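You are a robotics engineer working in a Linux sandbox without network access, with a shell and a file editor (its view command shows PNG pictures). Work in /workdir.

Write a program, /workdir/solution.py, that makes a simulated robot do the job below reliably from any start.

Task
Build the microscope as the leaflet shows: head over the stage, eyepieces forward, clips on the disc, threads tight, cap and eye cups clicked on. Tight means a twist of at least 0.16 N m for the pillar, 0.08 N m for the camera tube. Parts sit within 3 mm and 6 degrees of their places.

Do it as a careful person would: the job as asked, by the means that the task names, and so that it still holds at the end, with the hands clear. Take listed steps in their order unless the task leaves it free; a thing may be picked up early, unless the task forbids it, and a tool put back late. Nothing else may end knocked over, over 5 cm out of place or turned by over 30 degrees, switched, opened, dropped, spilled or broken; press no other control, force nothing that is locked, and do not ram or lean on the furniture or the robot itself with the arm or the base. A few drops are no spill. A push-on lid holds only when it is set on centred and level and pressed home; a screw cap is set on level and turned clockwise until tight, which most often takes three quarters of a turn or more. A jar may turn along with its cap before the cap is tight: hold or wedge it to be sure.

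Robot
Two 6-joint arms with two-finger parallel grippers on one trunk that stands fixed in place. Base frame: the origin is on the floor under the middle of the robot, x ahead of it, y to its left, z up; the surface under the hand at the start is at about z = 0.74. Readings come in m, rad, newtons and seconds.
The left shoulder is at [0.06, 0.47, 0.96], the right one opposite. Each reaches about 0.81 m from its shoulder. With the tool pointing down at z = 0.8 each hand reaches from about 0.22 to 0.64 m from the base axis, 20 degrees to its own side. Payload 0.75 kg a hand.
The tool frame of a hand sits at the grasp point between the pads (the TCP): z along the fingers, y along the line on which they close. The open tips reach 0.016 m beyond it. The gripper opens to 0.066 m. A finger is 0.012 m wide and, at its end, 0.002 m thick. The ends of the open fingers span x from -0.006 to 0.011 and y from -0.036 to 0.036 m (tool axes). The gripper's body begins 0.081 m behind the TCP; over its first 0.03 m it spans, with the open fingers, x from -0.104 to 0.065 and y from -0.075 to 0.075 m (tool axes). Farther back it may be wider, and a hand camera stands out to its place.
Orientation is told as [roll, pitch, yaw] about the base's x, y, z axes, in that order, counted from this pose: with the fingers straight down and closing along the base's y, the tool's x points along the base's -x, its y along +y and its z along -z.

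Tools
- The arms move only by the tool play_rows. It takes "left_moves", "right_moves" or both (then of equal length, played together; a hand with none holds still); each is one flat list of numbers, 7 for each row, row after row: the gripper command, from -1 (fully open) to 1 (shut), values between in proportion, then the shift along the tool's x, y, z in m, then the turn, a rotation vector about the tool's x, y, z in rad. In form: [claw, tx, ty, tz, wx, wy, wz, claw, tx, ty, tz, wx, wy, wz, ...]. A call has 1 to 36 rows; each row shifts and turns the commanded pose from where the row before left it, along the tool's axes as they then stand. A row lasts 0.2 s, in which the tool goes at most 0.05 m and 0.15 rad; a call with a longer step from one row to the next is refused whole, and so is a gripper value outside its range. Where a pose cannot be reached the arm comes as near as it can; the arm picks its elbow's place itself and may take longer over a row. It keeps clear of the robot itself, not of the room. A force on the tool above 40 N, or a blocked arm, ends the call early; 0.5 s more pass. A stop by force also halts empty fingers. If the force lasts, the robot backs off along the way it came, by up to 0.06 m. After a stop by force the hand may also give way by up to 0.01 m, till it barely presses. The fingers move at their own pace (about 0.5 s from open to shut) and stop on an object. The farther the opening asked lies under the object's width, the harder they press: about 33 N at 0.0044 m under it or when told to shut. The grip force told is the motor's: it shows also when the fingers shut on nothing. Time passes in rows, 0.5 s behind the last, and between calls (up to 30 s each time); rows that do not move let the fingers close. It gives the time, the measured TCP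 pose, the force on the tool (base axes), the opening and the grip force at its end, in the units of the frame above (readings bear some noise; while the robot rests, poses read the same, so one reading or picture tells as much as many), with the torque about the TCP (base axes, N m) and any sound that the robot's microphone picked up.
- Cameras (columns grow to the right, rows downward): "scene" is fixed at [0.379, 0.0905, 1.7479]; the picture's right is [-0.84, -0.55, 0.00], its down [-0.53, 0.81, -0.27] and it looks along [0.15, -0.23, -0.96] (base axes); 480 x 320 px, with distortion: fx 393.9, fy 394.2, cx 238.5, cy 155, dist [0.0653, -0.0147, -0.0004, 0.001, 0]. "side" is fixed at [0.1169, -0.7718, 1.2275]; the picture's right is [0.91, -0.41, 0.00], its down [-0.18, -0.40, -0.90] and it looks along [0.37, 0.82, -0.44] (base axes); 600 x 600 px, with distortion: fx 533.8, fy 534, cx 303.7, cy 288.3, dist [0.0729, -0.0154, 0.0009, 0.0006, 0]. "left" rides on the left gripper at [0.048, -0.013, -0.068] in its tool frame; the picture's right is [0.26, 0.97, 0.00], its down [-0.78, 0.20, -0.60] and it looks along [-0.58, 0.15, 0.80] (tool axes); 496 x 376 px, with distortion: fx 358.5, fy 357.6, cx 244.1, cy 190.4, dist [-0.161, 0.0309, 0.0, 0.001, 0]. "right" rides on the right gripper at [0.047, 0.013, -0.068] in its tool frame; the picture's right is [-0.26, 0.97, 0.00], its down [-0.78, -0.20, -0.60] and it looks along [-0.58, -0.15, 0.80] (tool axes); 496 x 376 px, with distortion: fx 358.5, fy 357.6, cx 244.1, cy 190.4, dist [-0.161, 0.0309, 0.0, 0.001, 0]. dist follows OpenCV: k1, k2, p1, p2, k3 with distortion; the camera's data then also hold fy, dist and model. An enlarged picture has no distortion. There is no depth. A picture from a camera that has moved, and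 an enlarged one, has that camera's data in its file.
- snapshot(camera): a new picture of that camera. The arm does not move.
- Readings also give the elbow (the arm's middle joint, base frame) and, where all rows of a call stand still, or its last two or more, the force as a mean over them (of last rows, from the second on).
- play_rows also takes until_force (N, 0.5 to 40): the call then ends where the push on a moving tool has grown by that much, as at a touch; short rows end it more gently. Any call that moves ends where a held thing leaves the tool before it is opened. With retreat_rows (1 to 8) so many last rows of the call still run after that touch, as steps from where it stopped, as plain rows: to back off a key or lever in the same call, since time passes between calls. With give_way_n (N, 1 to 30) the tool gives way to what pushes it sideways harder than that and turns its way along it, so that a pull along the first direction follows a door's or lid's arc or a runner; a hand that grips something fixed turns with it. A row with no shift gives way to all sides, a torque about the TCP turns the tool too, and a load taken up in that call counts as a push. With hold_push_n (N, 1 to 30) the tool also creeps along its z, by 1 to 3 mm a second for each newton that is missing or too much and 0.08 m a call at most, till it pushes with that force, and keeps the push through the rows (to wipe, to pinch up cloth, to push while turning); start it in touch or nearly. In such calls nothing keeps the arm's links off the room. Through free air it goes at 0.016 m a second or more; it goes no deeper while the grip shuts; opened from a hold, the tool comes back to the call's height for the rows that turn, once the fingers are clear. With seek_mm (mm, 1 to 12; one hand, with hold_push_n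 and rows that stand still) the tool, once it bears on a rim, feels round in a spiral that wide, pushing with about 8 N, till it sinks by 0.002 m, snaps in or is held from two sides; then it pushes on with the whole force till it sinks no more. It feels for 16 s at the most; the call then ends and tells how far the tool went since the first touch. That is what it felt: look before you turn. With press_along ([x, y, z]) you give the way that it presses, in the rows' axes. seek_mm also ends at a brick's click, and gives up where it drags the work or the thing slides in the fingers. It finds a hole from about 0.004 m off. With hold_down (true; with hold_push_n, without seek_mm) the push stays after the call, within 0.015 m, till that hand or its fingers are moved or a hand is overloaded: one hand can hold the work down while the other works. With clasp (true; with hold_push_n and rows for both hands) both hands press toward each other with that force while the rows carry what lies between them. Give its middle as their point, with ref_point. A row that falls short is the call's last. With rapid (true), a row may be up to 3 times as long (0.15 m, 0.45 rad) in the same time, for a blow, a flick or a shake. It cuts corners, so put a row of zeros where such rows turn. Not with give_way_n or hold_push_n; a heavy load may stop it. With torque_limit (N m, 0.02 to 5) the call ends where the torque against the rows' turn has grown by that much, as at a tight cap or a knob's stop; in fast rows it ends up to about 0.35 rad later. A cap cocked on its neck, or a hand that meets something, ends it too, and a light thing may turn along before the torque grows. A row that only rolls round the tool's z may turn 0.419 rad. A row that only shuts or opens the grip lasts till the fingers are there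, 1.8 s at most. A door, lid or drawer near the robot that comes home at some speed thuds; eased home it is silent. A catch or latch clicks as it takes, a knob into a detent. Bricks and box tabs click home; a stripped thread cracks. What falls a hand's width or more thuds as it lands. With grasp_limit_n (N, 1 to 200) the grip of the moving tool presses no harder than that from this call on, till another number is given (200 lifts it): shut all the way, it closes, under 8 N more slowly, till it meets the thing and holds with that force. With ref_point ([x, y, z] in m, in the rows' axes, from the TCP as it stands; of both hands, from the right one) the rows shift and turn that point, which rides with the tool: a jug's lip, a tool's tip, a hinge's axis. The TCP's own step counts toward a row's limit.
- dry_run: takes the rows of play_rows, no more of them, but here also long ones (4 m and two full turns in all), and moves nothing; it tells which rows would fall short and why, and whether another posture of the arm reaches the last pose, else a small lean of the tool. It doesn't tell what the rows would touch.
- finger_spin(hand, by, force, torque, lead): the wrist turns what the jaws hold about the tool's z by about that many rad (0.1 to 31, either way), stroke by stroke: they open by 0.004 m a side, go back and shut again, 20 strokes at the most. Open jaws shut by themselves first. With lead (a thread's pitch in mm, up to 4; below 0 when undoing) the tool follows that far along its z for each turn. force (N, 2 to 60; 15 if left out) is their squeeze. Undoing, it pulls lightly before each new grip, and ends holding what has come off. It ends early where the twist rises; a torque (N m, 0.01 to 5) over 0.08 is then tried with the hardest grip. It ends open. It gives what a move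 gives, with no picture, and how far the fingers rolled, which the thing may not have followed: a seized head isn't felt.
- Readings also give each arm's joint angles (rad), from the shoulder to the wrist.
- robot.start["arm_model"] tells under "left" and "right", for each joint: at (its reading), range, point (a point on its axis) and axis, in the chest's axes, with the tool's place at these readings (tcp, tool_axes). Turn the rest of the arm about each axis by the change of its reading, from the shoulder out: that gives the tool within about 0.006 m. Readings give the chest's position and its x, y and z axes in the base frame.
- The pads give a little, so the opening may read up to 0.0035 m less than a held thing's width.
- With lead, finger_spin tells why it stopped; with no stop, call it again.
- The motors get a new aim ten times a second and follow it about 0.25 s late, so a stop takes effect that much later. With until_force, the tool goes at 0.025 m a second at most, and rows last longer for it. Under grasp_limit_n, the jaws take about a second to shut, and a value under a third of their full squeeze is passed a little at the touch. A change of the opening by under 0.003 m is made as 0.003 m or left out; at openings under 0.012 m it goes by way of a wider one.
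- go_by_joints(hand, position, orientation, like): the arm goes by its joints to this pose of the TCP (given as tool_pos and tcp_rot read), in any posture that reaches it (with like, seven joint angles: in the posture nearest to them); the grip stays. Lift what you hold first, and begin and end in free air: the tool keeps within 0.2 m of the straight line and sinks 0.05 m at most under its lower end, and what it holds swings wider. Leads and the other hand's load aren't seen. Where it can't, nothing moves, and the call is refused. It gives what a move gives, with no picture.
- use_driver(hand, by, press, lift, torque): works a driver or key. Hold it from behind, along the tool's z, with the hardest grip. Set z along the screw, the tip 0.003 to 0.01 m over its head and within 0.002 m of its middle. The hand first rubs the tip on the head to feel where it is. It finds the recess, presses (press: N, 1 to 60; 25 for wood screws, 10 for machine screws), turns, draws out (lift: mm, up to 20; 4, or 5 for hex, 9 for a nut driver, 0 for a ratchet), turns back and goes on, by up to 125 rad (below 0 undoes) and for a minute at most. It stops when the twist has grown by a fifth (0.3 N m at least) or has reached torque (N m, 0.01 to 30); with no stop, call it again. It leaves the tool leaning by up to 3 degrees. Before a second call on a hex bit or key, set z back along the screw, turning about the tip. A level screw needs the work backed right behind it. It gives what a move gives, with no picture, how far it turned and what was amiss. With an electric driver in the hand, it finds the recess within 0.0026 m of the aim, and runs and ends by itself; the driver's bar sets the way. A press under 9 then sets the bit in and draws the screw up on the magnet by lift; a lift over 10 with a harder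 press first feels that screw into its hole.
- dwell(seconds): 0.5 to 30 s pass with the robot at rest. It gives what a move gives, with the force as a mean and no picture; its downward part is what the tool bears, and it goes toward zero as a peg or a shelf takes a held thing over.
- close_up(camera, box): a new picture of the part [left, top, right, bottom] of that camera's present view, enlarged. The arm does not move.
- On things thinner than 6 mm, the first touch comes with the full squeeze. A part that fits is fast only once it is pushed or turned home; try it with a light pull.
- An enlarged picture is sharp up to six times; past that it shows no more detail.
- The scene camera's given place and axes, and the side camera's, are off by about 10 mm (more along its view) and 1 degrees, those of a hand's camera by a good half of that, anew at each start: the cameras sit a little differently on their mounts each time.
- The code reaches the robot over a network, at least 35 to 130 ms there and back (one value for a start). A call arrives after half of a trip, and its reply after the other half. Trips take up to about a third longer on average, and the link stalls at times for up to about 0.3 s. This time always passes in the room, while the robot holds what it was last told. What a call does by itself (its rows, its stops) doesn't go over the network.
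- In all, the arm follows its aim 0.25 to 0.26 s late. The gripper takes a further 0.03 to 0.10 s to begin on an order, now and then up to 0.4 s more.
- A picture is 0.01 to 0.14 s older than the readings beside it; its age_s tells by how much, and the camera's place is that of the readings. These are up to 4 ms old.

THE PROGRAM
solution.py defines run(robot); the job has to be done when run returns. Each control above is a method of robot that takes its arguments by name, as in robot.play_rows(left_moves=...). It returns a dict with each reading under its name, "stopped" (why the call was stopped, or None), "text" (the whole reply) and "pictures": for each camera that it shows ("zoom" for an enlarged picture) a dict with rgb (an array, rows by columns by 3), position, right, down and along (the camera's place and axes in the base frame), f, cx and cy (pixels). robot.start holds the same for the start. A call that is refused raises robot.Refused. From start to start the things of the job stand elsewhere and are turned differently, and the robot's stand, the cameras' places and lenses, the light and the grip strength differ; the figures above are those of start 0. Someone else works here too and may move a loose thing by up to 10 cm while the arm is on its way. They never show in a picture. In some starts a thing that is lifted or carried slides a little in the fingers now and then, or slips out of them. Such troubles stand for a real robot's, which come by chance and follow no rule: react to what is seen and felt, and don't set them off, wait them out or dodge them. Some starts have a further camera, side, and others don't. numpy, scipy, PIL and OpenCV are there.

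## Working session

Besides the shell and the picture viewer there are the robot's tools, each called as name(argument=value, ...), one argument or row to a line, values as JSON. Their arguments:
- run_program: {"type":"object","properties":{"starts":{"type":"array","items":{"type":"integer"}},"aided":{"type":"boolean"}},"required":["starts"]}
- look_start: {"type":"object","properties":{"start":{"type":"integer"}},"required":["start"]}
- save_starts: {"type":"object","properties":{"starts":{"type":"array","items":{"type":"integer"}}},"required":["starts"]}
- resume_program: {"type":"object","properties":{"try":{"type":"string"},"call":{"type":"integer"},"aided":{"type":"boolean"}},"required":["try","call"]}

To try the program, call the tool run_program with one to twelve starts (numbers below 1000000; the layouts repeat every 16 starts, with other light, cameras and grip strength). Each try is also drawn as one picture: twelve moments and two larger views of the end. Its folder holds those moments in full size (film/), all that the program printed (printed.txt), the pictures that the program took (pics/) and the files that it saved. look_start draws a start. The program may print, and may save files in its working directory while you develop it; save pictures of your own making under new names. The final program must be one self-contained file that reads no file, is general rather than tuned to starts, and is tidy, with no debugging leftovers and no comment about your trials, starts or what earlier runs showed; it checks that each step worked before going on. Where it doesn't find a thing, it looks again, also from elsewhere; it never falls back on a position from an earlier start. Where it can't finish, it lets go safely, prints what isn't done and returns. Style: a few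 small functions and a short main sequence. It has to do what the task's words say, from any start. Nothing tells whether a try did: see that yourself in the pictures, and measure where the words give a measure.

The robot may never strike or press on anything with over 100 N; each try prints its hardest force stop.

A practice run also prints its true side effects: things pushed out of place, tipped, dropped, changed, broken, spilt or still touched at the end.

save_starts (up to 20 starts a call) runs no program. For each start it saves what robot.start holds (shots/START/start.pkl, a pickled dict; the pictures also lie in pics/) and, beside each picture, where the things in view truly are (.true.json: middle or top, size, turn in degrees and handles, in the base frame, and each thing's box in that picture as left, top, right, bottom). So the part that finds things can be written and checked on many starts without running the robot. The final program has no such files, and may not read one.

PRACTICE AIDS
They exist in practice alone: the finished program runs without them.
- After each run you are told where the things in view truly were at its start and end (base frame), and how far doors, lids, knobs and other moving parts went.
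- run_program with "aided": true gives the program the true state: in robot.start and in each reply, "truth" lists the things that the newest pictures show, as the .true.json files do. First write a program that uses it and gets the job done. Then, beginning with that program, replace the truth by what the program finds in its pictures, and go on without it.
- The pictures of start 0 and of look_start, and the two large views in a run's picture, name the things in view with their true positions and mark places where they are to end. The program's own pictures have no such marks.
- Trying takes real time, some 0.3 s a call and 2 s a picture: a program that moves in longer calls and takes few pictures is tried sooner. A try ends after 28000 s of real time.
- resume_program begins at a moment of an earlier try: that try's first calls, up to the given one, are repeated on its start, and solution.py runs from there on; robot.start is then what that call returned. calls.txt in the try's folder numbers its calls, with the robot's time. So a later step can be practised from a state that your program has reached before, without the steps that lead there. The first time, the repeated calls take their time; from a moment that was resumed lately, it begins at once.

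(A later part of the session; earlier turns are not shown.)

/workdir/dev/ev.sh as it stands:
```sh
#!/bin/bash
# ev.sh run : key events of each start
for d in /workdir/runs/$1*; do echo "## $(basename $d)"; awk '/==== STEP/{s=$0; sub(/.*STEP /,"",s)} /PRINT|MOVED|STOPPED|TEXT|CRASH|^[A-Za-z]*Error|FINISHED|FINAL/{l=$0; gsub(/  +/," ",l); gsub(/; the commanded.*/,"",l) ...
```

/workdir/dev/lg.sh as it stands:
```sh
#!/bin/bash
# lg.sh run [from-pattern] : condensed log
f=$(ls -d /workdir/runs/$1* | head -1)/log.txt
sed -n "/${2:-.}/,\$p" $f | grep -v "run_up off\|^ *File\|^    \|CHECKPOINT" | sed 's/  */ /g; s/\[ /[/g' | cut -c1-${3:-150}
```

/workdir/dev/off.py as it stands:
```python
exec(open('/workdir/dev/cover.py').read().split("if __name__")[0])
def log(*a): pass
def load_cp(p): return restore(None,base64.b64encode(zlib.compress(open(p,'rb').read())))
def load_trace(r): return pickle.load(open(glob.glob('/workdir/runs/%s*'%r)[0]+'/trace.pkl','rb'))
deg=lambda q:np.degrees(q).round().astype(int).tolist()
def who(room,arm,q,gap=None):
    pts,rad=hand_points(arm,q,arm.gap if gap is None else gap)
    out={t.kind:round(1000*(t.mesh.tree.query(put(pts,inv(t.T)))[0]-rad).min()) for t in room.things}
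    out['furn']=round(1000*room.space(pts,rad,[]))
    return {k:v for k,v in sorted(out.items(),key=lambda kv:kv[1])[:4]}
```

```bash
cd /workdir; bash dev/ev.sh 051 150; grep -l "left the tool" runs/*/log.txt
```

```text
## 051_start32
  [690 1193s] STOPPED row 17 (left hand): the held thing left the tool <head>
  [690 1193s] PRINT head: the head slipped out of the fingers <head>
  [1074 1997s] STOPPED row 5 (right hand): the held thing left the tool <camera>
  [1074 1997s] PRINT camera: the camera slipped out of the fingers <camera>
  [1087 2021s] PRINT camera: the camera is not where it was <camera>
  [1132 2112s] PRINT Not finished: gave up at the camera. Only these steps are done: stage disc, left stage clip, right stage clip, pillar, stop collar, <camera>
  [1136 2122s] PRINT FINAL dis(1 0 0) cli(0 0 0 y0) cli(1 -1 0 y-2) col(0 -1 -1) arm(-1 0 -3 y1) hea(-1 -2 -3 y-1) eye(-110 -49 -187) eye(-108 -109 -187 <camera>
## 051_start33
  [1269 2231s] STOPPED row 2 (right hand): the held thing left the tool <left eye cup>
  [1379 2378s] PRINT The microscope is built. <right eye cup>
  [1383 2386s] PRINT FINAL dis(0 0 0) cli(0 1 0 y0) cli(0 0 0 y0) col(0 0 -1) arm(-1 0 -3 y0) hea(0 1 -3 y-1) eye(0 1 -3 t31) eye(-1 1 -3 t31) cam(-1 0  <right eye cup>
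## 051_start34
  [933 1569s] STOPPED row 34 (left hand): the held thing left the tool <head>
  [933 1569s] PRINT head: the head slipped out of the fingers <head>
## 051_start35
## 051_start36
## 051_start37
  [1342 2357s] STOPPED row 5 (right hand): the held thing left the tool <left eye cup>
  [1347 2361s] PRINT left eye cup: the cup slipped out of the fingers <left eye cup>
  [1406 2445s] STOPPED row 2 (right hand): the held thing left the tool <left eye cup>
  [1412 2452s] PRINT left eye cup: the cup slipped out of the fingers <left eye cup>
  [1425 2473s] PRINT left eye cup: the cup is not where it was <left eye cup>
  [1447 2504s] PRINT Not finished: gave up at the left eye cup. Only these steps are done: stage disc, left stage clip, right stage clip, pillar, stop c <left eye cup>
  [1451 2510s] PRINT FINAL dis(0 0 0) cli(0 1 0 y2) cli(0 0 0 y0) col(0 0 -1) arm(0 0 -3 y-1) hea(0 2 -4 y-1) eye(0 3 -4 t31) eye(-1 3 -4 t31) cam(-1 2  <left eye cup>
## 051_start38
  [298 464s] STOPPED row 17 (left hand): the arm was blocked <pillar>
  [298 464s] PRINT pillar: the left arm was stopped on its way <pillar>
  [1552 2764s] PRINT The microscope is built. <right eye cup>
  [1556 2774s] PRINT FINAL dis(1 0 0) cli(0 0 0 y0) cli(0 -1 0 y2) col(-1 0 -1) arm(0 -1 -3 y0) hea(0 0 -4 y0) eye(-2 0 -4 t31) eye(-1 -1 -4 t31) cam(-1 <right eye cup>
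## 051_start39
## 051_start40
  [279 381s] PRINT stage disc: the disc does not sit right <stage disc>
## 051_start41
## 051_start42
  [411 606s] PRINT pillar: the pillar does not go in <pillar>
  [925 1526s] PRINT focus arm: the pillar is not where it was <focus arm>
## 051_start43
  [321 497s] PRINT pillar: the pillar is not on its seat <pillar>
  [333 521s] PRINT pillar: the pillar is not where it was <pillar>
runs/033_start4/log.txt
runs/047_start13/log.txt
runs/048_start13/log.txt
runs/049_start19/log.txt
runs/049_start21/log.txt
runs/049_start22/log.txt
runs/051_start32/log.txt
runs/051_start33/log.txt
runs/051_start34/log.txt
runs/051_start37/log.txt
```

```bash
cd /workdir; cat dev/util.py; cat dev/cover.py | head -30; cat dev/sv.py dev/holds.py dev/tr.py; for d in runs/051*; do echo $d $(tail -1 $d/log.txt | cut -c1-100) $(ls $d | grep -c "^v.*jpg"); done; ls runs/051_start33 | grep -v "^v\|^o0\|^o1\|^cp" 
```

```text
_locate=locate
def locate(room,arm,thing,view,*a):
    T=thing.T.copy(); q=_locate(room,arm,thing,view,*a)
    if arm is not None: log(' locate',thing.kind,'v%d q%.2f'%(view.id,q),tw(twist(T,thing.T)),'at',mm(thing.T[:3,3]))
    return q
_ch=check_hold
def check_hold(room,arm,view,*a):
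    T=arm.pose()@arm.hold; r=_ch(room,arm,view,*a); log(' hold',arm.held.kind,'v%d q%.2f'%(view.id,view.fits[arm.held.kind][2]),tw(twist(T,arm.pose()@arm.hold)),'gap',mm(arm.gap),''if r else'UNSEEN'); return r
_feed=Arm.feed
def feed(s,goal,*a,**k):
    c=DEV.calls; r=_feed(s,goal,*a,**k); log(' feed',DEV.calls-c,'miss',mm(r),tw(twist(s.pose(),goal))[3:],'F',s.force); return r
Arm.feed=feed
_drive=Arm.drive
def drive(s,direction,depth,force,*a,**k):
    c=DEV.calls; T=s.pose(); h=s.sounds; r=_drive(s,direction,depth,force,*a,**k); log(' drive',DEV.calls-c,'of',mm(depth),force,'N got',mm(r),tw(twist(T,s.pose())),'F',s.force,'CLICK'*(s.sounds>h)); return r
Arm.drive=drive
def show(room,*kinds):
    for t in truth(room):
        if NAME[t['name']] in kinds:
            k,T=true_pose(t); log('  TRUE',k,mm(T[:3,3]),'yaw',(t['yaw']+90),'tilt',t['tilt'],'z',t['foot_top_z'])
def peek(room,p,tag,half=60):
    if 'side' not in CAMS: return
    s=room.side; d=np.array(p)-s['position']; z=d@s['along']; u=s['cx']+s['f']*(d@s['right'])/z; v=s['cy']+s['f']*(d@s['down'])/z
    im=room.robot.close_up(camera='side',box=[int(a) for a in(u-half,v-half,u+half,v+half)])['pictures']['zoom']['rgb']
    cv2.imwrite('p%04d_%s.jpg'%(DEV.calls,tag),im[:,:,::-1])
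def begin(robot,both=True):
    global CAMS
    if BLOB: room=restore(robot,BLOB); room.side=robot.snapshot(camera='side')['pictures']['side']; return room
    CAMS=[c for c in CAMS if c in robot.start['pictures']]
    room=Room(robot); room.side=robot.start['pictures'].get('side')
    for a in room.arms: a.jump(room.home(a))
    room.things=true_things(truth(room)); log([t.kind for t in room.things])
    if not room.all('rest'):
        e=sorted(room.all('eyepiece')+room.all('clip'),key=lambda t:t.T[1,3]); d=(e[-1].T-e[0].T)[:3,3]; T=yawed((*e[0].T[:2,3],.74),np.arctan2(-d[0],d[1]))@frame((0,.079,0)); room.things.append(Thing('rest',T))
    room.left_edge=max(.18,room.one('head').T[1,3]+.055); room.right_edge=min(t.T[1,3] for t in room.things)
    for a in room.arms[::-1]:
        calibrate(room,a); log('errors',np.degrees(a.errors[:9]),mm(a.errors[9:12]),tw(a.errors[12:]))
        if a.name=='left': room.park(a)
    checkpoint(room,'cal'); return room
def M(x=0,y=0,z=0,yaw=0): return yawed(np.array([x,y,z])/1000,np.radians(yaw))
_ru=Arm.run_up
def run_up(s,goal,direction,distance,*a):
    r=_ru(s,goal,direction,distance,*a); log(' run_up off',mm(s.pose()[:3,3]-(goal[:3,3]-distance*s.course[0])),'F',s.force); return r
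Arm.run_up=run_up
_route=route
def route(*a):
    t=time.process_time(); r=_route(*a); t=time.process_time()-t
    if t>4: log(' route',r and len(r),'cpu %.1f'%t)
    return r
TRACE=[]
_play=Arm.play
def play(s,rows,**o):
    r=_play(s,rows,**o); TRACE.append((DEV.calls,DEV.clock,s.name,len(rows),inverse(s.shoulder,s.aim,s.q),s.q,s.pose(),s.force,s.torque,s.gap,s.held and s.held.kind)); return r
Arm.play=play
_dump=dump
def dump(): _dump(); pickle.dump(TRACE,open('trace.pkl','wb'))
exec(open('dev/lib.py').read())
import json
class Fake:
    def __init__(s,n): s.start=pickle.load(open('shots/%d/start.pkl'%n,'rb'))
def M(x=0,y=0,z=0,yaw=0): return yawed(np.array([x,y,z])/1000,np.radians(yaw))
def setup(n):
    room=Room(Fake(n)); tr={}
    for f in glob.glob('shots/%d/pics/*.true.json'%n):
        j=json.load(open(f)); j=j if isinstance(j,list) else j.get('things',j.get('truth'))
        for t in j:
            if t['name'] in NAME: tr[(t['name'],tuple(t['centre']))]=t
    room.things=true_things(tr.values())
    for a in room.arms: a.q=room.home(a); a.reading=a.pose()
    return room
def steps(room):
    o=room.one; base=o('base'); L=[('disc',base,M(-28,0,22),.003),('clip',base,M(-28,54,23,-90),.008),('clip',base,M(-28,-54,23,90),.008),('pillar',base,M(71.8,0,27),.012),
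      ('collar','pillar',M(0,0,85),.086),('arm','pillar',M(0,0,99),.072),('cap','pillar',M(0,0,171),.007),('head','arm',M(-100,0,-28),.046),('tube','head',M(15.8,0,90.5),.009),('camera','tube',M(0,0,24),.02)]
    for s in (1,-1):
        U=ocular(s).copy(); U[:3,3]/=1000; L.append(('eyepiece','head',U@M(0,0,-19),.019))
    L+=[('cup','eyepiece',M(0,0,35),.008)]*2
    return L
if __name__=='__main__':
  for n in map(int,sys.argv[1:]):
    room=setup(n); out=[]; t0=time.time()
    for kind,target,seat,depth in steps(room):
        c=[t for t in room.all(kind) if t.parent is None]
        if not c: out.append(kind+':missing'); continue
        thing=c[0]
        if isinstance(target,str):
            target=[t for t in room.all(target) if not(kind=='cup' and t.riders)]
# offline survey test: python dev/sv.py runprefix...
exec(open('/workdir/dev/off.py').read())
import builtins
def load_view(f):
    d=pickle.load(open(f[:-4]+'.pkl','rb')); T=d['T']
    v=View(dict(position=T[:3,3],right=T[:3,0],down=T[:3,1],along=T[:3,2],f=d['f'],cx=d['c'][0],cy=d['c'][1],rgb=cv2.imread(f)[:,:,::-1].copy())); return v,d
def report(room,d):
    tr=[true_pose(t) for t in d['truth']]; B=next(T for k,T in tr if k=='base'); A=B@inv(room.one('base').T); out=[]
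    for t in room.things:
        c=[T for k,T in tr if k==t.kind]
        if c and not t.fitted:
            e=min((twist(A@t.T,T) for T in c),key=lambda e:np.linalg.norm(e[:3])); out.append('%s %.1f%s'%(t.kind[:3],1000*np.linalg.norm(e[:2]),'' if t.kind in ROUND else '/%.0f'%np.degrees(e[5])))
    return ' '.join(out)
if __name__=='__main__':
  for r in sys.argv[1:]:
   for dd in sorted(glob.glob('/workdir/runs/%s*'%r)):
    f=sorted(glob.glob(dd+'/o*.png'))[0]; room=Room(Fake(0)); H=[]
    def overview(room):
        v,d=load_view(f); v.T[2,3]+=room.scene_error-d.get('err',0); return v
    def print(*a): H.append('%s %s'%(a[1][:3],a[2][1:]))
    t=time.time()
    try: survey(room)
    except Trouble as e: H.append(str(e))
    builtins.print(dd[-7:],'dz %.0f'%(1000*room.scene_error),'%.0fs'%(time.time()-t),' '.join(H),'\n   ',report(room,load_view(f)[1]),flush=True)
import glob,re,sys
for d in sorted(glob.glob('runs/%s*'%sys.argv[1])):
    out=[]; first=False; n=0
    for l in open(d+'/log.txt'):
        if ' plan ' in l: first=True; n+=1
        m=re.match(r'\[(\d+) \d+s\]\s+hold (\w+) v(\d+) q([\d.]+) \[(.*?)\] gap ([\d.]+)',l)
        if m:
            v=[float(x) for x in m[5].split()]; q=float(m[4])
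            if max(map(abs,v[:3]))>3.5 or max(map(abs,v[3:5]))>4 or q<0.36: out.append('%s%s v%s q%.2f %s'%('*' if first else '',m[2],m[3],q,' '.join('%.0f'%x for x in v)))
            first=False
        if 'left the tool' in l and 'STOPPED' in l: out.append('LEFT@'+l.split()[0][1:])
    print(d[-2:],'picks',n,' | '.join(out))
import pickle,sys,numpy as np
np.set_printoptions(precision=2,suppress=True,linewidth=200,floatmode='fixed',sign=' ')
T=pickle.load(open(sys.argv[1]+'/trace.pkl','rb')); a,b=int(sys.argv[2]),int(sys.argv[3])
for p,t in zip(T,T[1:]):
    if a<=t[0]<=b: print(t[0],t[3],'dcmd',np.degrees(t[4]-p[4])[:5],'dq',np.degrees(t[5]-p[5])[:5],'q-c',np.degrees(t[5]-t[4])[:5],'dp',np.round(1e3*(t[6]-p[6])[:3,3],1),t[7].round(0))
runs/051_start32 [1136 2122s] PRINT FINAL dis(1 0 0) cli(0 0 0 y0) cli(1 -1 0 y-2) col(0 -1 -1) arm(-1 0 -3 y1) hea( 143
runs/051_start33 [1383 2386s] PRINT FINAL dis(0 0 0) cli(0 1 0 y0) cli(0 0 0 y0) col(0 0 -1) arm(-1 0 -3 y0) hea(0 1 173
runs/051_start34 [940 1581s] HUNT rest was 0.87 True [388.8 125.8 740. ] [-92. -9.3 -0. 0. 0. -28.8] 0
runs/051_start35 [1110 1874s] ==== STEP camera 0
runs/051_start36 [516 818s] hold arm v72 q0.60 [-1. -0.5 -0.1 -0.2 -0.2 -0.6] gap 39.8 0
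runs/051_start37 [1451 2510s] PRINT FINAL dis(0 0 0) cli(0 1 0 y2) cli(0 0 0 y0) col(0 0 -1) arm(0 0 -3 y-1) hea(0 2 185
runs/051_start38 [1556 2774s] PRINT FINAL dis(1 0 0) cli(0 0 0 y0) cli(0 -1 0 y2) col(-1 0 -1) arm(0 -1 -3 y0) hea(0 192
runs/051_start39 [505 784s] run_up off [ 0.7 -0.8 0.1] F [-3.5 -1.2 1.9] 0
runs/051_start40 [762 1127s] drive 24 of 86.4 6 N got 86.6 [ 1.3 0.6 -86.7 0.7 -0.4 -0.4] F [-3.9 -3.3 7.8] 0
runs/051_start41 [545 912s] ==== STEP focus arm 0
runs/051_start42 [1289 2157s] locate base v156 q0.87 [ 0.7 0.7 -0. -0. 0. 0. ] at [604.8 -51. 740.2] 0
runs/051_start43 [366 583s] plan pillar direct L60^ h0 [-56 52 82 71 67 52] [-48 70 40 58 22 114] cost 2.6 c 0
calls.txt
film
film.png
log.txt
pics
printed.txt
solution.py
trace.pkl
```

```bash
cd /workdir; for r in 033_start4 047_start13 048_start13 049_start19 049_start21 049_start22 051_start32 051_start34; do echo "## $r"; grep -n -B6 -A2 "STOPPED.*left the tool" runs/$r/log.txt | grep -v run_up | sed 's/  */ /g' | cut -c1-170 | head -24; done; python dev/holds.py 049;  python dev/holds.py 051; cat runs/051_start32/printed.txt | cut -c1-400
```

```text
## 033_start4
1-[382 504s] plan head SPOT L20^ h0 [-41 60 50 16 55 133] [-61 40 86 23 61 57] cost 0.5 cpu 2.6
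2-[386 519s] locate head v0 q0.69 [-1.9 -0.6 1.5 -0. -0. 0.6] at [534. 110.7 741.5]
4-[388 521s] locate head v1 q0.69 [ 0.1 0.1 0.4 0. -0. 0.1] at [534.2 110.8 741.9]
5-[397 528s] feed 8 miss [-0. 0.9 -0.3] [-0.2 -0.4 0.2] F [-3.7 3.2 1.4]
6-[401 535s] hold head v2 q0.64 [ 0.2 0.3 -0.1 0.1 -0.1 -0.3] gap 57.7
7:[402 538s] STOPPED play_rows stopped in row 8 (left hand): the held thing left the tool; the commanded pose is now the measured one
8-[402 538s] TROUBLE the left arm was stopped on its way
## 047_start13
1-[1257 0s] plan cup direct R30^ h0 [44 46 95 17 64 18] [ 51 34 67 2 47 113] cost 0.8 cpu 3.2
2-[1260 1712s] locate cup v0 q0.81 [ 0.8 0.2 -0.7 -0. 0. 0. ] at [ 255.8 -212.8 739.3]
4-[1262 1715s] locate cup v1 q0.81 [-0.2 0.5 -0. -0. 0. 0. ] at [ 255.6 -212.3 739.2]
5-[1272 1723s] feed 9 miss [ 0.3 -0.7 1. ] [0.2 0.1 0.3] F [1.4 1.6 0.6]
6:[1274 1725s] STOPPED play_rows stopped in row 2 (right hand): the held thing left the tool; the commanded pose is now the measured one
7-[1276 1728s] hold cup v2 q0.55 [ 0.7 0.7 -0.1 -0.1 -0. -0. ] gap 33.4
8-[1278 1728s] TRUE cup [ 252. -212. 775.] yaw -13.0 tilt 1 z [0.775, 0.793]
## 048_start13
1-[1257 0s] plan cup direct R30^ h0 [44 46 95 17 64 18] [ 51 34 67 2 47 113] cost 0.8 cpu 3.3
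2-[1260 1713s] locate cup v0 q0.79 [ 0.9 0.1 -0.8 -0. 0. 0. ] at [ 255.9 -212.9 739.2]
4-[1262 1715s] locate cup v1 q0.80 [ 0.1 0.6 0.1 -0. 0. 0. ] at [ 256. -212.2 739.3]
5-[1272 1724s] feed 9 miss [ 0.4 -0.1 0.8] [0.3 0.3 0.2] F [1.2 0.8 1.3]
6:[1274 1726s] STOPPED play_rows stopped in row 2 (right hand): the held thing left the tool; the commanded pose is now the measured one
7-[1276 1728s] hold cup v2 q0.55 [ 0.8 -0.5 -0.6 0.2 0.1 0. ] gap 33.4
8-[1278 1735s] hold cup v3 q0.46 [-0.4 0.1 0.4 -0. -0.1 -0. ] gap 33.4
## 049_start19
394-[1149 1655s] NOT SEEN rest
395-[1149 1655s] plan eyepiece direct R0 h999 [ 49 43 88 1 50 -17] [ 57 41 59 -30 72 8] cost 0.7 cpu 2.9
396-[1152 1666s] locate eyepiece v139 q0.54 [-0.5 -2.9 -0.2 0. -0. -0. ] at [ 334.5 -147.9 743.8]
398-[1154 1669s] locate eyepiece v140 q0.49 [ 0.1 -0.2 0.5 0. -0. 0. ] at [ 334.6 -148.1 744.3]
399-[1163 1678s] feed 8 miss [-0.1 -0.3 -0.7] [ 0.3 -0.3 0.7] F [0.3 0.5 0.8]
400:[1165 1682s] STOPPED play_rows stopped in row 8 (right hand): the held thing left the tool; the commanded pose is now the measured one
401-[1165 1682s] PRINT right eyepiece: the eyepiece slipped out of the fingers
402-[1176 1691s] MOVED eyepiece [ 332.8 -149.2 774. ] -> [ 337. -141. 743.] dyaw -85.4 tilt 34
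## 049_start21
566-[1431 1962s] NOT SEEN rest
567-[1431 1962s] plan cup direct R20^ h0 [48 46 93 -1 62 -3] [42 34 65 -1 59 82] cost 0.7 cpu 2.5
568-[1434 1972s] locate cup v182 q0.73 [ 0.4 -2.1 1.8 -0. 0. 0. ] at [ 293.4 -222.1 741.8]
570-[1436 1974s] locate cup v183 q0.75 [-0. 1.4 0.6 -0. -0. 0. ] at [ 293.4 -220.7 742.4]
571-[1445 1982s] feed 8 miss [-0.5 0.7 0.7] [-0.2 -0.2 -0.3] F [0.5 1.8 2. ]
572:[1448 1985s] STOPPED play_rows stopped in row 1 (right hand): the held thing left the tool; the commanded pose is now the measured one
573-[1448 1985s] PRINT right eye cup: the cup slipped out of the fingers
574-[1459 1996s] NOT SEEN rest
575-[1459 1996s] plan cup direct R20^ h0 [47 45 93 -1 62 -3] [42 34 65 -1 59 82] cost 0.7 cpu 2.5
576-[1460 2000s] route 3 cpu 6.1
577-[1462 2012s] locate cup v184 q0.72 [ 0.8 0.5 1.3 -0. 0. -0. ] at [ 295.7 -222. 742.5]
579-[1464 2014s] locate cup v185 q0.75 [-0.6 -0.3 -0.1 -0. -0. -0. ] at [ 295. -222.2 742.3]
580-[1474 2023s] feed 9 miss [ 0.1 -0. -0.6] [-0.5 0.7 -0.1] F [1.8 0.3 1.4]
581:[1477 2026s] STOPPED play_rows stopped in row 1 (right hand): the held thing left the tool; the commanded pose is now the measured one
582-[1477 2026s] PRINT right eye cup: the cup slipped out of the fingers
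583-[1488 2035s] MOVED cup [ 295.3 -220.5 748.6] -> [ 296. -219. 740.] dyaw 150.6 tilt 0
584-[1488 2035s] NOT SEEN rest
585-[1488 2035s] plan cup direct R20^ h0 [48 46 92 -1 62 -3] [42 34 65 -1 59 82] cost 0.7 cpu 2.5
586-[1491 2044s] locate cup v186 q0.72 [ 0.7 0.3 2.2 -0. 0. -0. ] at [ 296.7 -218.7 742.2]
588-[1493 2047s] locate cup v187 q0.73 [-1.5 -1.6 0.2 -0. -0. 0. ] at [ 295.3 -220.2 742.4]
589-[1503 2055s] feed 9 miss [0.5 0.8 1.1] [ 0. -0.4 -0. ] F [1.4 0.6 2. ]
590:[1505 2057s] STOPPED play_rows stopped in row 2 (right hand): the held thing left the tool; the commanded pose is now the measured one
591-[1507 2059s] hold cup v188 q0.59 [ 0.9 0.7 -1.3 0.6 -0.1 0. ] gap 34.2
592-[1509 2066s] hold cup v189 q0.53 [ 0. -0. 0. -0. -0.1 -0. ] gap 34.2
## 049_start22
306-[846 1185s] plan head direct R35 h0 [ 80 57 59 -41 60 91] [ 48 51 52 -18 44 23] cost 1.9 cpu 5.2
307-[850 1208s] locate arm v109 q0.68 [-0.3 -0.6 -0.3 -0.1 -0.4 -0.2] at [609.1 -35.3 866.1]
308-[853 1213s] locate head v110 q0.67 [-2.8 0.1 -1.2 -0.1 -0.2 -0.1] at [257.9 49.4 738.8]
310-[855 1215s] locate head v111 q0.63 [ 0.3 0. 0.4 -0. -0.1 -0.1] at [258.2 49.4 739.3]
311-[864 1223s] feed 8 miss [-0.3 -0.9 -1.2] [-0.2 -0.2 -0.3] F [ 0.9 -1.8 2.1]
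312:[867 1229s] STOPPED play_rows stopped in row 6 (right hand): the held thing left the tool; the commanded pose is now the measured one
313-[867 1229s] PRINT head: the head slipped out of the fingers
314-[878 1239s] MOVED head [259.5 37.7 802.1] -> [278.4 35.8 740. ] dyaw -0.0 tilt 0
--
334-[931 1332s] locate head v119 q0.41 [ 2.9 -1.9 0.2 0.1 0. 1.9] at [280.6 31.9 739.1]
336-[933 1334s] locate head v120 q0.62 [-1.9 1.4 -0.1 -0. -0.1 2.3] at [278.7 33.3 739. ]
337-[946 1345s] feed 12 miss [-1.9 -1.9 4.1] [-0.8 0.3 2. ] F [-0.4 -2.2 2.9]
338-[950 1351s] hold head v121 q0.12 [0. 0. 0. 0. 0. 0.] gap 57.9
339-[950 1351s] PRINT head: the head is not in the hand
340:[951 1355s] STOPPED play_rows stopped in row 4 (right hand): the held thing left the tool; the commanded pose is now the measured one
341-[951 1355s] PRINT head: the head slipped out of the fingers
342-[951 1355s] CRASH Traceback (most recent call last):
## 051_start32
216-[659 1141s] ==== STEP head
217-[671 1167s] locate head v88 q0.68 [ 0.8 1.4 -0.2 -0. -0. 0.2] at [595.8 119.9 739.8]
219-[673 1170s] locate head v89 q0.66 [ 0.1 0.3 0.1 -0. -0. 0. ] at [595.9 120.1 739.9]
220-[680 1178s] feed 6 miss [-0.6 -0.1 -0. ] [-0. -0. 0.] F [-4.2 3.5 1.1]
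221-[688 1186s] feed 8 miss [ 0.2 -0.2 -0.6] [-0.1 -0.1 -0.1] F [-3.3 3.1 0.6]
222:[690 1193s] STOPPED play_rows stopped in row 17 (left hand): the held thing left the tool; the commanded pose is now the measured one
223-[690 1193s] PRINT head: the head slipped out of the fingers
224-[701 1209s] HUNT head was inf True [531.2 129.8 760.6] [ 11.6 0.1 -20.6 1.4 1.4 -2. ]
--
343-[1056 1967s] plan camera direct R50^ h0 [ 13 71 48 55 27 104] [ 32 43 59 44 49 110] cost 1.0 cpu 0.4
344-[1059 1977s] locate camera v135 q0.77 [ 0.8 0.3 0.7 0. -0. -0. ] at [ 730.8 -224.2 742.7]
346-[1061 1979s] locate camera v136 q0.79 [-0.2 -0.2 -0.4 0. -0. 0. ] at [ 730.5 -224.4 742.2]
347-[1070 1989s] feed 8 miss [ 0.3 0.1 -0.1] [0.4 0.4 0.1] F [-5.9 -1.6 1.9]
348-[1073 1994s] hold camera v137 q0.84 [-0.6 -0.4 1.2 0. -0.1 -0. ] gap 38.9 
349:[1074 1997s] STOPPED play_rows stopped in row 5 (right hand): the held thing left the tool; the commanded pose is now the measured one
350-[1074 1997s] PRINT camera: the camera slipped out of the fingers
351-[1084 2008s] HUNT camera was inf True [ 697.4 -242. 896.5] [-164.4 490.4 -156.5 -0.3 0.3 43.6]
## 051_start34
313-[910 1532s] locate head v123 q0.60 [ 0.1 -0.4 -0.2 -0.1 0. -0. ] at [630.9 201.8 739.8]
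314-[919 1541s] feed 8 miss [-1.1 0.2 0.6] [0.7 0.7 0.1] F [-0.5 1.2 1. ]
315-[926 1548s] feed 7 miss [ 0.6 -0.1 -0.4] [ 0.3 0.4 -0. ] F [-5.6 2.8 0.6]
316-[930 1556s] hold head v124 q0.56 [ 13.3 4.3 -18.8 2.9 -7.2 -0.3] gap 57.6 
317-[932 1559s] hold head v125 q0.59 [ 0.3 0.3 -0. 0.2 -0.2 -0. ] gap 57.6 
318:[933 1569s] STOPPED play_rows stopped in row 34 (left hand): the held thing left the tool; the commanded pose is now the measured one
319-[933 1569s] PRINT head: the head slipped out of the fingers
320-[940 1581s] HUNT rest was 0.87 True [388.8 125.8 740. ] [-92. -9.3 -0. 0. 0. -28.8]
16 picks 5 clip v36 q0.75 -1 -2 -2 -6 1 0 | *clip v45 q0.28 0 0 0 0 0 0 | clip v46 q0.27 0 0 0 0 0 0 | *clip v49 q0.31 1 -0 1 -0 -0 -3 | clip v50 q0.33 0 0 0 -0 -0 -0 | clip v51 q0.34 -0 0 0 -0 -0 -0 | clip v52 q0.34 -0 -0 0 0 -0 -0 | clip v53 q0.35 -0 -0 0 -0 -0 -0
17 picks 5 clip v40 q0.63 0 2 1 4 -1 -0 | pillar v51 q0.23 0 0 0 0 0 0 | pillar v52 q0.18 0 0 0 0 0 0 | pillar v53 q0.30 0 0 0 0 0 0
18 picks 8 *pillar v45 q0.24 0 0 0 0 0 0 | pillar v46 q0.30 0 0 0 0 0 0
19 picks 13 eyepiece v136 q0.54 0 -1 -4 -1 2 -1 | LEFT@1165
20 picks 10 
21 picks 22 *pillar v46 q0.22 0 0 0 0 0 0 | pillar v47 q0.23 0 0 0 0 0 0 | LEFT@1448 | LEFT@1477 | LEFT@1505 | cup v192 q0.56 -2 2 -0 5 8 3 | cup v194 q0.54 -2 2 -0 7 8 4
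22 picks 15 clip v31 q0.63 0 1 0 5 -1 -0 | clip v33 q0.63 -0 -1 1 -6 2 -2 | cap v100 q0.72 0 1 -4 -2 2 -0 | LEFT@867 | *head v121 q0.12 0 0 0 0 0 0 | LEFT@951
23 picks 4 
24 picks 4 
25 picks 4 
26 picks 4 pillar v43 q0.69 12 -1 0 -0 -5 -0
31 picks 4 
32 picks 17 pillar v42 q0.48 1 1 -4 0 -0 -0 | pillar v46 q0.68 0 -0 -16 0 -0 0 | LEFT@690 | LEFT@1074
33 picks 16 pillar v47 q0.80 -0 0 -4 0 0 -0 | cap v85 q0.88 0 0 -4 2 -4 0 | LEFT@1269
34 picks 11 *head v124 q0.56 13 4 -19 3 -7 -0 | LEFT@933
35 picks 11 
36 picks 6 
37 picks 20 head v95 q0.69 5 0 -2 0 -4 0 | LEFT@1342 | LEFT@1406 | cup v181 q0.34 0 0 0 0 0 0
38 picks 18 
39 picks 6 
40 picks 7 
41 picks 7 
42 picks 14 
43 picks 9 pillar v45 q0.57 -0 1 -15 1 0 0
head: the head slipped out of the fingers
camera: the camera slipped out of the fingers
camera: the camera is not where it was
camera: the camera is not where it was
camera: the camera is not where it was
camera: the camera is not where it was
camera: the camera is not where it was
Not finished: gave up at the camera. Only these steps are done: stage disc, left stage clip, right stage clip, pillar, stop collar, focus arm, pillar cap, head, camera tube.
FINAL  dis(1 0 0) cli(0 0 0 y0) cli(1 -1 0 y-2) col(0 -1 -1) arm(-1 0 -3 y1) hea(-1 -2 -3 y-1) eye(-110 -49 -187) eye(-108 -109 -187) cam(150 -144 -223 t90) pil(0 0 0) cap(0 0 0) cup(-199 -152 -223) cup(-120 -197 -223) tub(-1 -2 -2)
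```

```bash
cd /workdir; cp -r src src_bak_051; timeout 500 python -m cProfile -o /tmp/prof dev/dry.py 10 | cut -c1-600; python - <<'P'
import pstats
pstats.Stats('/tmp/prof').sort_stats('tottime').print_stats(14)
P
```

```text
10 | dis R30^(1.1) | cli L30^(1.5) | cli R30^(1.1) | pil L60^>[ov 0.5 -1.8]@0,98 R50^(1.8)[ov -2.8 0.4]@0,72 | col R30^> R50(1.6) | arm R50(2.5)[ov -1.2 0.8] | cap R30^> R50(1.4) | hea L20>[ov 2.0 -0.1]@12,70 raise1.93 haul100/t19(19) R25(2.6)[ov -0.9 1.2]@17,72 turn(-19,-19) | tub R40^(1.1) | cam R50^(1.0) | eye R20^(0.8) | eye R10^(0.7) | cup R20^(0.8) | cup R10^(0.7) 189s
Wed Dec 30 12:32:50 2026    /tmp/prof

         150120205 function calls (149872412 primitive calls) in 189.255 seconds

   Ordered by: internal time
   List reduced from 2692 to 14 due to restriction <14>

   ncalls  tottime  percall  cumtime  percall filename:lineno(function)
    82392   34.847    0.000   81.495    0.001 <string>:759(space)
  5123761   21.212    0.000   21.212    0.000 {method 'reduce' of 'numpy.ufunc' objects}
  3115549   14.943    0.000   14.943    0.000 {Rodrigues}
   443000   12.471    0.000   36.276    0.000 <string>:66(forward)
  1654857   11.890    0.000   11.890    0.000 <string>:40(put)
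  1598866    4.904    0.000    9.363    0.000 <string>:36(inv)
      542    4.236    0.008    7.857    0.014 <string>:260(first_hit)
   878840    4.164    0.000   29.510    0.000 <string>:86(<genexpr>)
```

```bash
cd /workdir; bash dev/lg.sh 051_start43 "STEP pillar" 170 | head -40; echo; bash dev/lg.sh 051_start32 "STEP pillar" 170 | head -30
```

```text
[234 341s] ==== STEP pillar
[242 349s] plan pillar SPOT L60^ h0 [-24 69 44 -67 21 -102] [-40 56 73 -63 74 -53] cost 0.6 cpu 31.0
[245 386s] locate pillar v38 q0.68 [-0.2 0.5 -0.8 -0. 0. 0. ] at [704.6 122.8 747.2]
[247 388s] locate pillar v39 q0.72 [0.2 -0. -0.2 -0. 0.1 -0. ] at [704.9 122.8 747. ]
[256 397s] feed 8 miss [0.3 -0.8 0.8] [-0.4 0.2 -0.2] F [-4.9 1.4 1.9]
[259 401s] hold pillar v40 q0.63 [0.1 0.7 -1.2 0.4 -0.2 -0. ] gap 21.3 
[263 414s] hold pillar v41 q0.55 [-0.1 0.1 0.2 0. 0.1 0. ] gap 21.3 
[268 420s] feed 4 miss [0.2 -0.5 -0.8] [-0.5 0.2 0.3] F [-3. 3. 1.3]
[273 425s] drive 5 of 8.0 2 N got 0.0 [0.4 -1.3 0.2 0.1 -0.1 -0. ] F [-4.7 3.5 0.9] 
[275 429s] plan pillar direct R50^ h0 [47 61 62 55 68 62] [32 66 46 50 31 111] cost 1.4 cpu 2.1
[280 443s] locate pillar v42 q0.62 [1.8 2.2 -0.3 0.1 -0. -0. ] at [306.7 28.1 739.7]
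[282 445s] locate pillar v43 q0.65 [0. -0.4 -0.1 0.1 0. 0. ] at [306.7 27.7 739.7]
[291 454s] feed 8 miss [-0. 0.2 -0.4] [0.2 0.8 -0.3] F [-2.9 -3.2 1.4]
[294 458s] hold pillar v44 q0.44 [0. -0. -0.8 -0.1 -0.1 -0. ] gap 27.2 
[296 463s] hold pillar v45 q0.57 [-0. 1. -14.7 0.6 0. 0. ] gap 27.2 
[296 463s] locate base v45 q0.68 [0.3 0.4 -1.2 -0. 0. -0.1] at [547.5 -47.9 739.9]
[301 470s] feed 3 miss [0.7 -1.4 -3.7] [0.6 -0.3 0.1] F [1.1 -0.1 -0.5]
[302 470s] hold pillar v46 q0.49 [-0.1 0.1 0.1 0.1 0. -0. ] gap 27.2 
[302 470s] locate base v46 q0.63 [-0.4 -0.5 0.1 0. -0. -0. ] at [547.2 -48.4 740. ]
[304 473s] feed 2 miss [1.1 -1.1 -0. ] [0.5 -0.5 0.1] F [1. 0.2 -0.6]
[307 478s] feed 2 miss [0.6 -1.9 -6.4] [0.5 -0.4 -0.2] F [1. -1. -1.5]
[308 478s] hold pillar v47 q0.49 [-0. 0.1 -0. 0. 0. -0. ] gap 27.2 
[308 478s] locate base v47 q0.63 [-0. 0.1 0.1 -0. -0. -0. ] at [547.1 -48.3 740.1]
[312 482s] feed 4 miss [0.7 0.1 -0.2] [0.6 -0.3 -0. ] F [-0.1 -0.4 -0.8]
[316 486s] drive 4 of 8.3 5 N got 9.4 [-1.7 -5.5 -12.9 -0.8 0.7 -0.3] F [1.1 1. -2.2] 
[319 489s] locate base v48 q0.75 [0.2 -0.1 0.2 -0. -0. 0. ] at [547.4 -48.3 740.4]
[319 489s] locate pillar v48 q0.08 [0. 0. 0. 0. 0. 0.] at [615.1 -24.2 767.7]
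[321 497s] locate base v49 q0.76 [-0.1 0.1 -1. 0. 0.1 0. ] at [547.3 -48.2 739.3]
[321 497s] locate pillar v49 q0.15 [0. 0. 0. 0. 0. 0.] at [615. -24.1 766.5]
[321 497s] PRINT pillar: the pillar is not on its seat
[329 503s] HUNT pillar was inf True [615. -24.1 766.5] [-136.2 212.4 -26.5 0.1 0.2 -19.3]
[329 503s] plan pillar direct L60^ h0 [-56 52 82 71 67 52] [-48 70 40 58 22 114] cost 2.6 cpu 2.0
[333 521s] locate pillar v50 q0.33 [-10. 0.8 -0.2 -0. -0. -0. ] at [468.9 189.1 739.8]
[333 521s] PRINT pillar: the pillar is not where it was
[341 529s] HUNT pillar was inf True [468.9 189.1 739.8] [10.1 -0.9 0.2 0. 0. -30. ]
[341 529s] plan pillar direct L60^ h0 [-56 46 81 68 69 59] [-48 65 38 47 26 126] cost 2.3 cpu 2.0
[345 544s] locate pillar v51 q0.20 [0. 0. 0. 0. 0. 0.] at [479. 188.3 740. ]
[345 544s] PRINT pillar: the pillar is not where it was
[353 553s] HUNT pillar was inf True [479. 188.3 740. ] [-0. 0. -0. -0. -0. -30.]
[353 553s] plan pillar direct L60^ h0 [-56 52 82 71 67 52] [-48 70 40 58 22 114] cost 2.6 cpu 1.7

[251 385s] ==== STEP pillar
[260 398s] HUNT base was 0.85 True [551.3 -38.4 740.2] [0. -0.2 -0.2 0.2 0.2 0.1]
[260 398s] plan pillar SPOT L60^ h0 [-27 76 27 -40 22 -138] [-47 51 78 -74 58 -65] cost 0.6 cpu 74.9
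[263 436s] locate pillar v39 q0.59 [-1. 0.9 0.1 0. -0.1 -0. ] at [726.5 88.3 748.1]
[265 438s] locate pillar v40 q0.53 [-0.5 -0. 0.3 0. -0.1 -0. ] at [726. 88.2 748.4]
[274 446s] feed 8 miss [0.4 -0.1 -0.1] [-0.8 -0.3 -0.2] F [-5.6 2.1 1.3]
[277 450s] hold pillar v41 q0.48 [-0.4 1.4 -0.2 0.5 -0. 0. ] gap 21.3 
[277 450s] route None cpu 7.3
[281 473s] hold pillar v42 q0.48 [1.1 1.4 -3.7 0.5 -0.4 -0. ] gap 21.5 
[285 478s] feed 3 miss [0.5 -1.3 -2.5] [-0.2 0.2 0.1] F [-2.7 2.3 -1.1]
[292 484s] drive 7 of 8.0 2 N got 2.9 [1.9 -1.7 -2.6 0.1 -0.3 -0. ] F [-1.8 2.5 -0.2] 
[294 488s] plan pillar direct R50^ h0 [44 53 78 54 65 58] [29 64 51 51 34 106] cost 1.1 cpu 80.2
[299 500s] locate pillar v43 q0.63 [-1.2 -0.6 -0.6 -0. -0. -0. ] at [303.8 -17.4 739.4]
[301 504s] locate pillar v44 q0.68 [-0.4 -0.2 -0.4 -0.1 -0. 0. ] at [303.5 -17.6 739. ]
[310 514s] feed 8 miss [0.9 2.3 1.8] [-0. 0.4 -0.2] F [-2.2 -2.2 1. ]
[313 518s] hold pillar v45 q0.42 [0.3 -0.1 -1.7 -0.1 -0.3 -0. ] gap 27.3 
[315 523s] hold pillar v46 q0.68 [0.5 -0.1 -15.9 0.2 -0.4 0. ] gap 27.3 
[315 523s] locate base v46 q0.70 [0.9 -0.7 0.5 -0. -0.1 0.2] at [552.2 -39.2 740.5]
[319 530s] feed 2 miss [0.3 -2.8 -6.9] [0.4 -0.1 -0.2] F [-0.3 0.8 -1.1]
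[320 530s] hold pillar v47 q0.53 [0. 0. -0.1 0. -0. 0. ] gap 27.3 
[320 530s] locate base v47 q0.66 [0.1 0.5 0.6 -0. -0. -0.1] at [552.3 -38.7 741.1]
[325 537s] feed 5 miss [0.1 -0.2 -0.2] [0.3 -0. -0.1] F [1.2 1.5 -0.9]
[330 542s] drive 5 of 8.2 5 N got 8.6 [-0.9 -1.9 -9.8 -0.4 0.2 -0.1] F [1.4 1.2 -1.5] 
[333 546s] locate base v48 q0.80 [-0.7 -0.2 -1.2 -0.1 -0. 0.2] at [551.6 -38.9 739.8]
[333 546s] locate pillar v48 q0.69 [0.1 0.5 0.9 0. -0.1 0. ] at [622.9 -48.3 770.3]
[333 546s] OFFSET pillar [0. 0.5 3.2 0. -0.1 0. ]
[333 546s] turn pillar right [69. 5.] 40.0 
[336 557s] locate pillar v49 q0.60 [0.9 1. 1.2 0.1 0.1 0. ] at [623.7 -47.4 771.5]
[338 560s] locate pillar v50 q0.78 [-0.3 -0.9 -0.6 -0. -0. -0. ] at [623.4 -48.3 770.9]
[347 570s] feed 8 miss [0.1 -0.6 -0.5] [0.2 -0.2 0.2] F [-5.5 -4.8 0.4]
```

```bash
cd /workdir; ls runs/051_start43/pics | tail -32 | tr '\n' ' '; ls runs/051_start43 | head -50 | tr '\n' ' '; tail -3 runs/051_start43/calls.txt | cut -c1-300; cat dev/mont.py
```

```text
375_zoom.json 375_zoom.png 379_zoom.json 379_zoom.png 383_zoom.json 383_zoom.png 384_zoom.json 384_zoom.png 385_zoom.json 385_zoom.png 386_zoom.json 386_zoom.png 387_zoom.json 387_zoom.png 388_zoom.json 388_zoom.png 392_zoom.json 392_zoom.png 397_zoom.json 397_zoom.png 398_zoom.json 398_zoom.png 399_zoom.json 399_zoom.png 400_zoom.json 400_zoom.png 401_zoom.json 401_zoom.png 402_zoom.json 402_zoom.png 406_zoom.json 406_zoom.png cp_calibration_of_the_left_arm.pkl cp_calibration_of_the_right_arm.pkl cp_left_stage_clip.pkl cp_right_stage_clip.pkl cp_stage_disc.pkl log.txt o0008.jpg o0008.pkl o0014.jpg o0014.pkl o0020.jpg o0020.pkl o0046.jpg o0046.pkl o0052.jpg o0052.pkl o0079.jpg o0079.pkl o0085.jpg o0085.pkl o0136.jpg o0136.pkl o0190.jpg o0190.pkl o0242.jpg o0242.pkl o0329.jpg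 o0329.pkl o0341.jpg o0341.pkl o0353.jpg o0353.pkl o0366.jpg o0366.pkl pics printed.txt solution.py import sys,cv2,numpy as np,glob,os
# usage: mont.py out cols width [r] files...
out=sys.argv[1]; cols=int(sys.argv[2]); w=int(sys.argv[3]); fs=sys.argv[4:]
rot=False; gam=1.0
while fs[0] in('r','g'):
    if fs[0]=='r': rot=True
    if fs[0]=='g': gam=0.55
    fs=fs[1:]
ims=[]
for f in fs:
    im=cv2.imread(f)
    if rot: im=im[::-1,::-1].copy()
    if gam!=1: im=(255*(im/255.)**gam).astype(np.uint8)
    im=cv2.resize(im,(w,int(w*im.shape[0]/im.shape[1])),interpolation=cv2.INTER_AREA if w<im.shape[1] else cv2.INTER_CUBIC)
    cv2.putText(im,os.path.basename(f)[:-4],(3,12),0,0.42,(0,255,255),1)
    ims.append(im)
h=max(i.shape[0] for i in ims)
ims=[np.pad(i,((0,h-i.shape[0]),(0,0),(0,0))) for i in ims]
while len(ims)%cols: ims.append(np.zeros_like(ims[0]))
cv2.imwrite('/workdir/pics/'+out+'.png',np.vstack([np.hstack(ims[i:i+cols]) for i in range(0,len(ims),cols)]))tail: cannot open 'runs/051_start43/calls.txt' for reading: No such file or directory
```

```bash
cd /workdir; cd runs/051_start43; ls pics | grep png | awk -F_ '$1>=305 && $1<=345' | tr '\n' ' '; cd ../..; python dev/mont.py m 3 480 g $(ls runs/051_start43/pics/*.png | awk -F'[/_]' '$5>=310 && $5<=338' | head -6)
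```

```text
311_zoom.png 313_zoom.png 325_zoom.png 328_zoom.png 334_zoom.png 340_zoom.png 
```

View /workdir/pics/m.png

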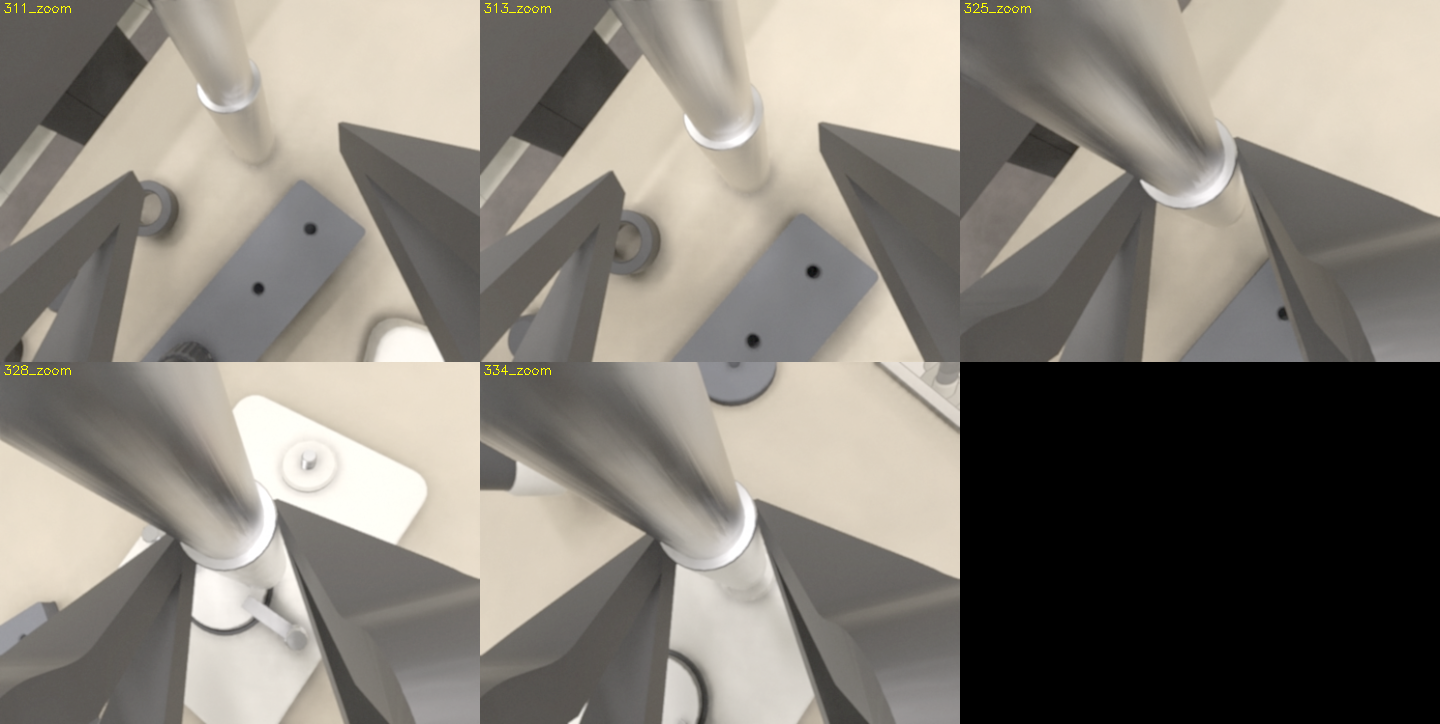

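```bash
cd /workdir; python dev/mont.py m 3 496 runs/051_start32/v04[4-8].jpg runs/051_start33/v047.jpg
```

```text
(no output)
```

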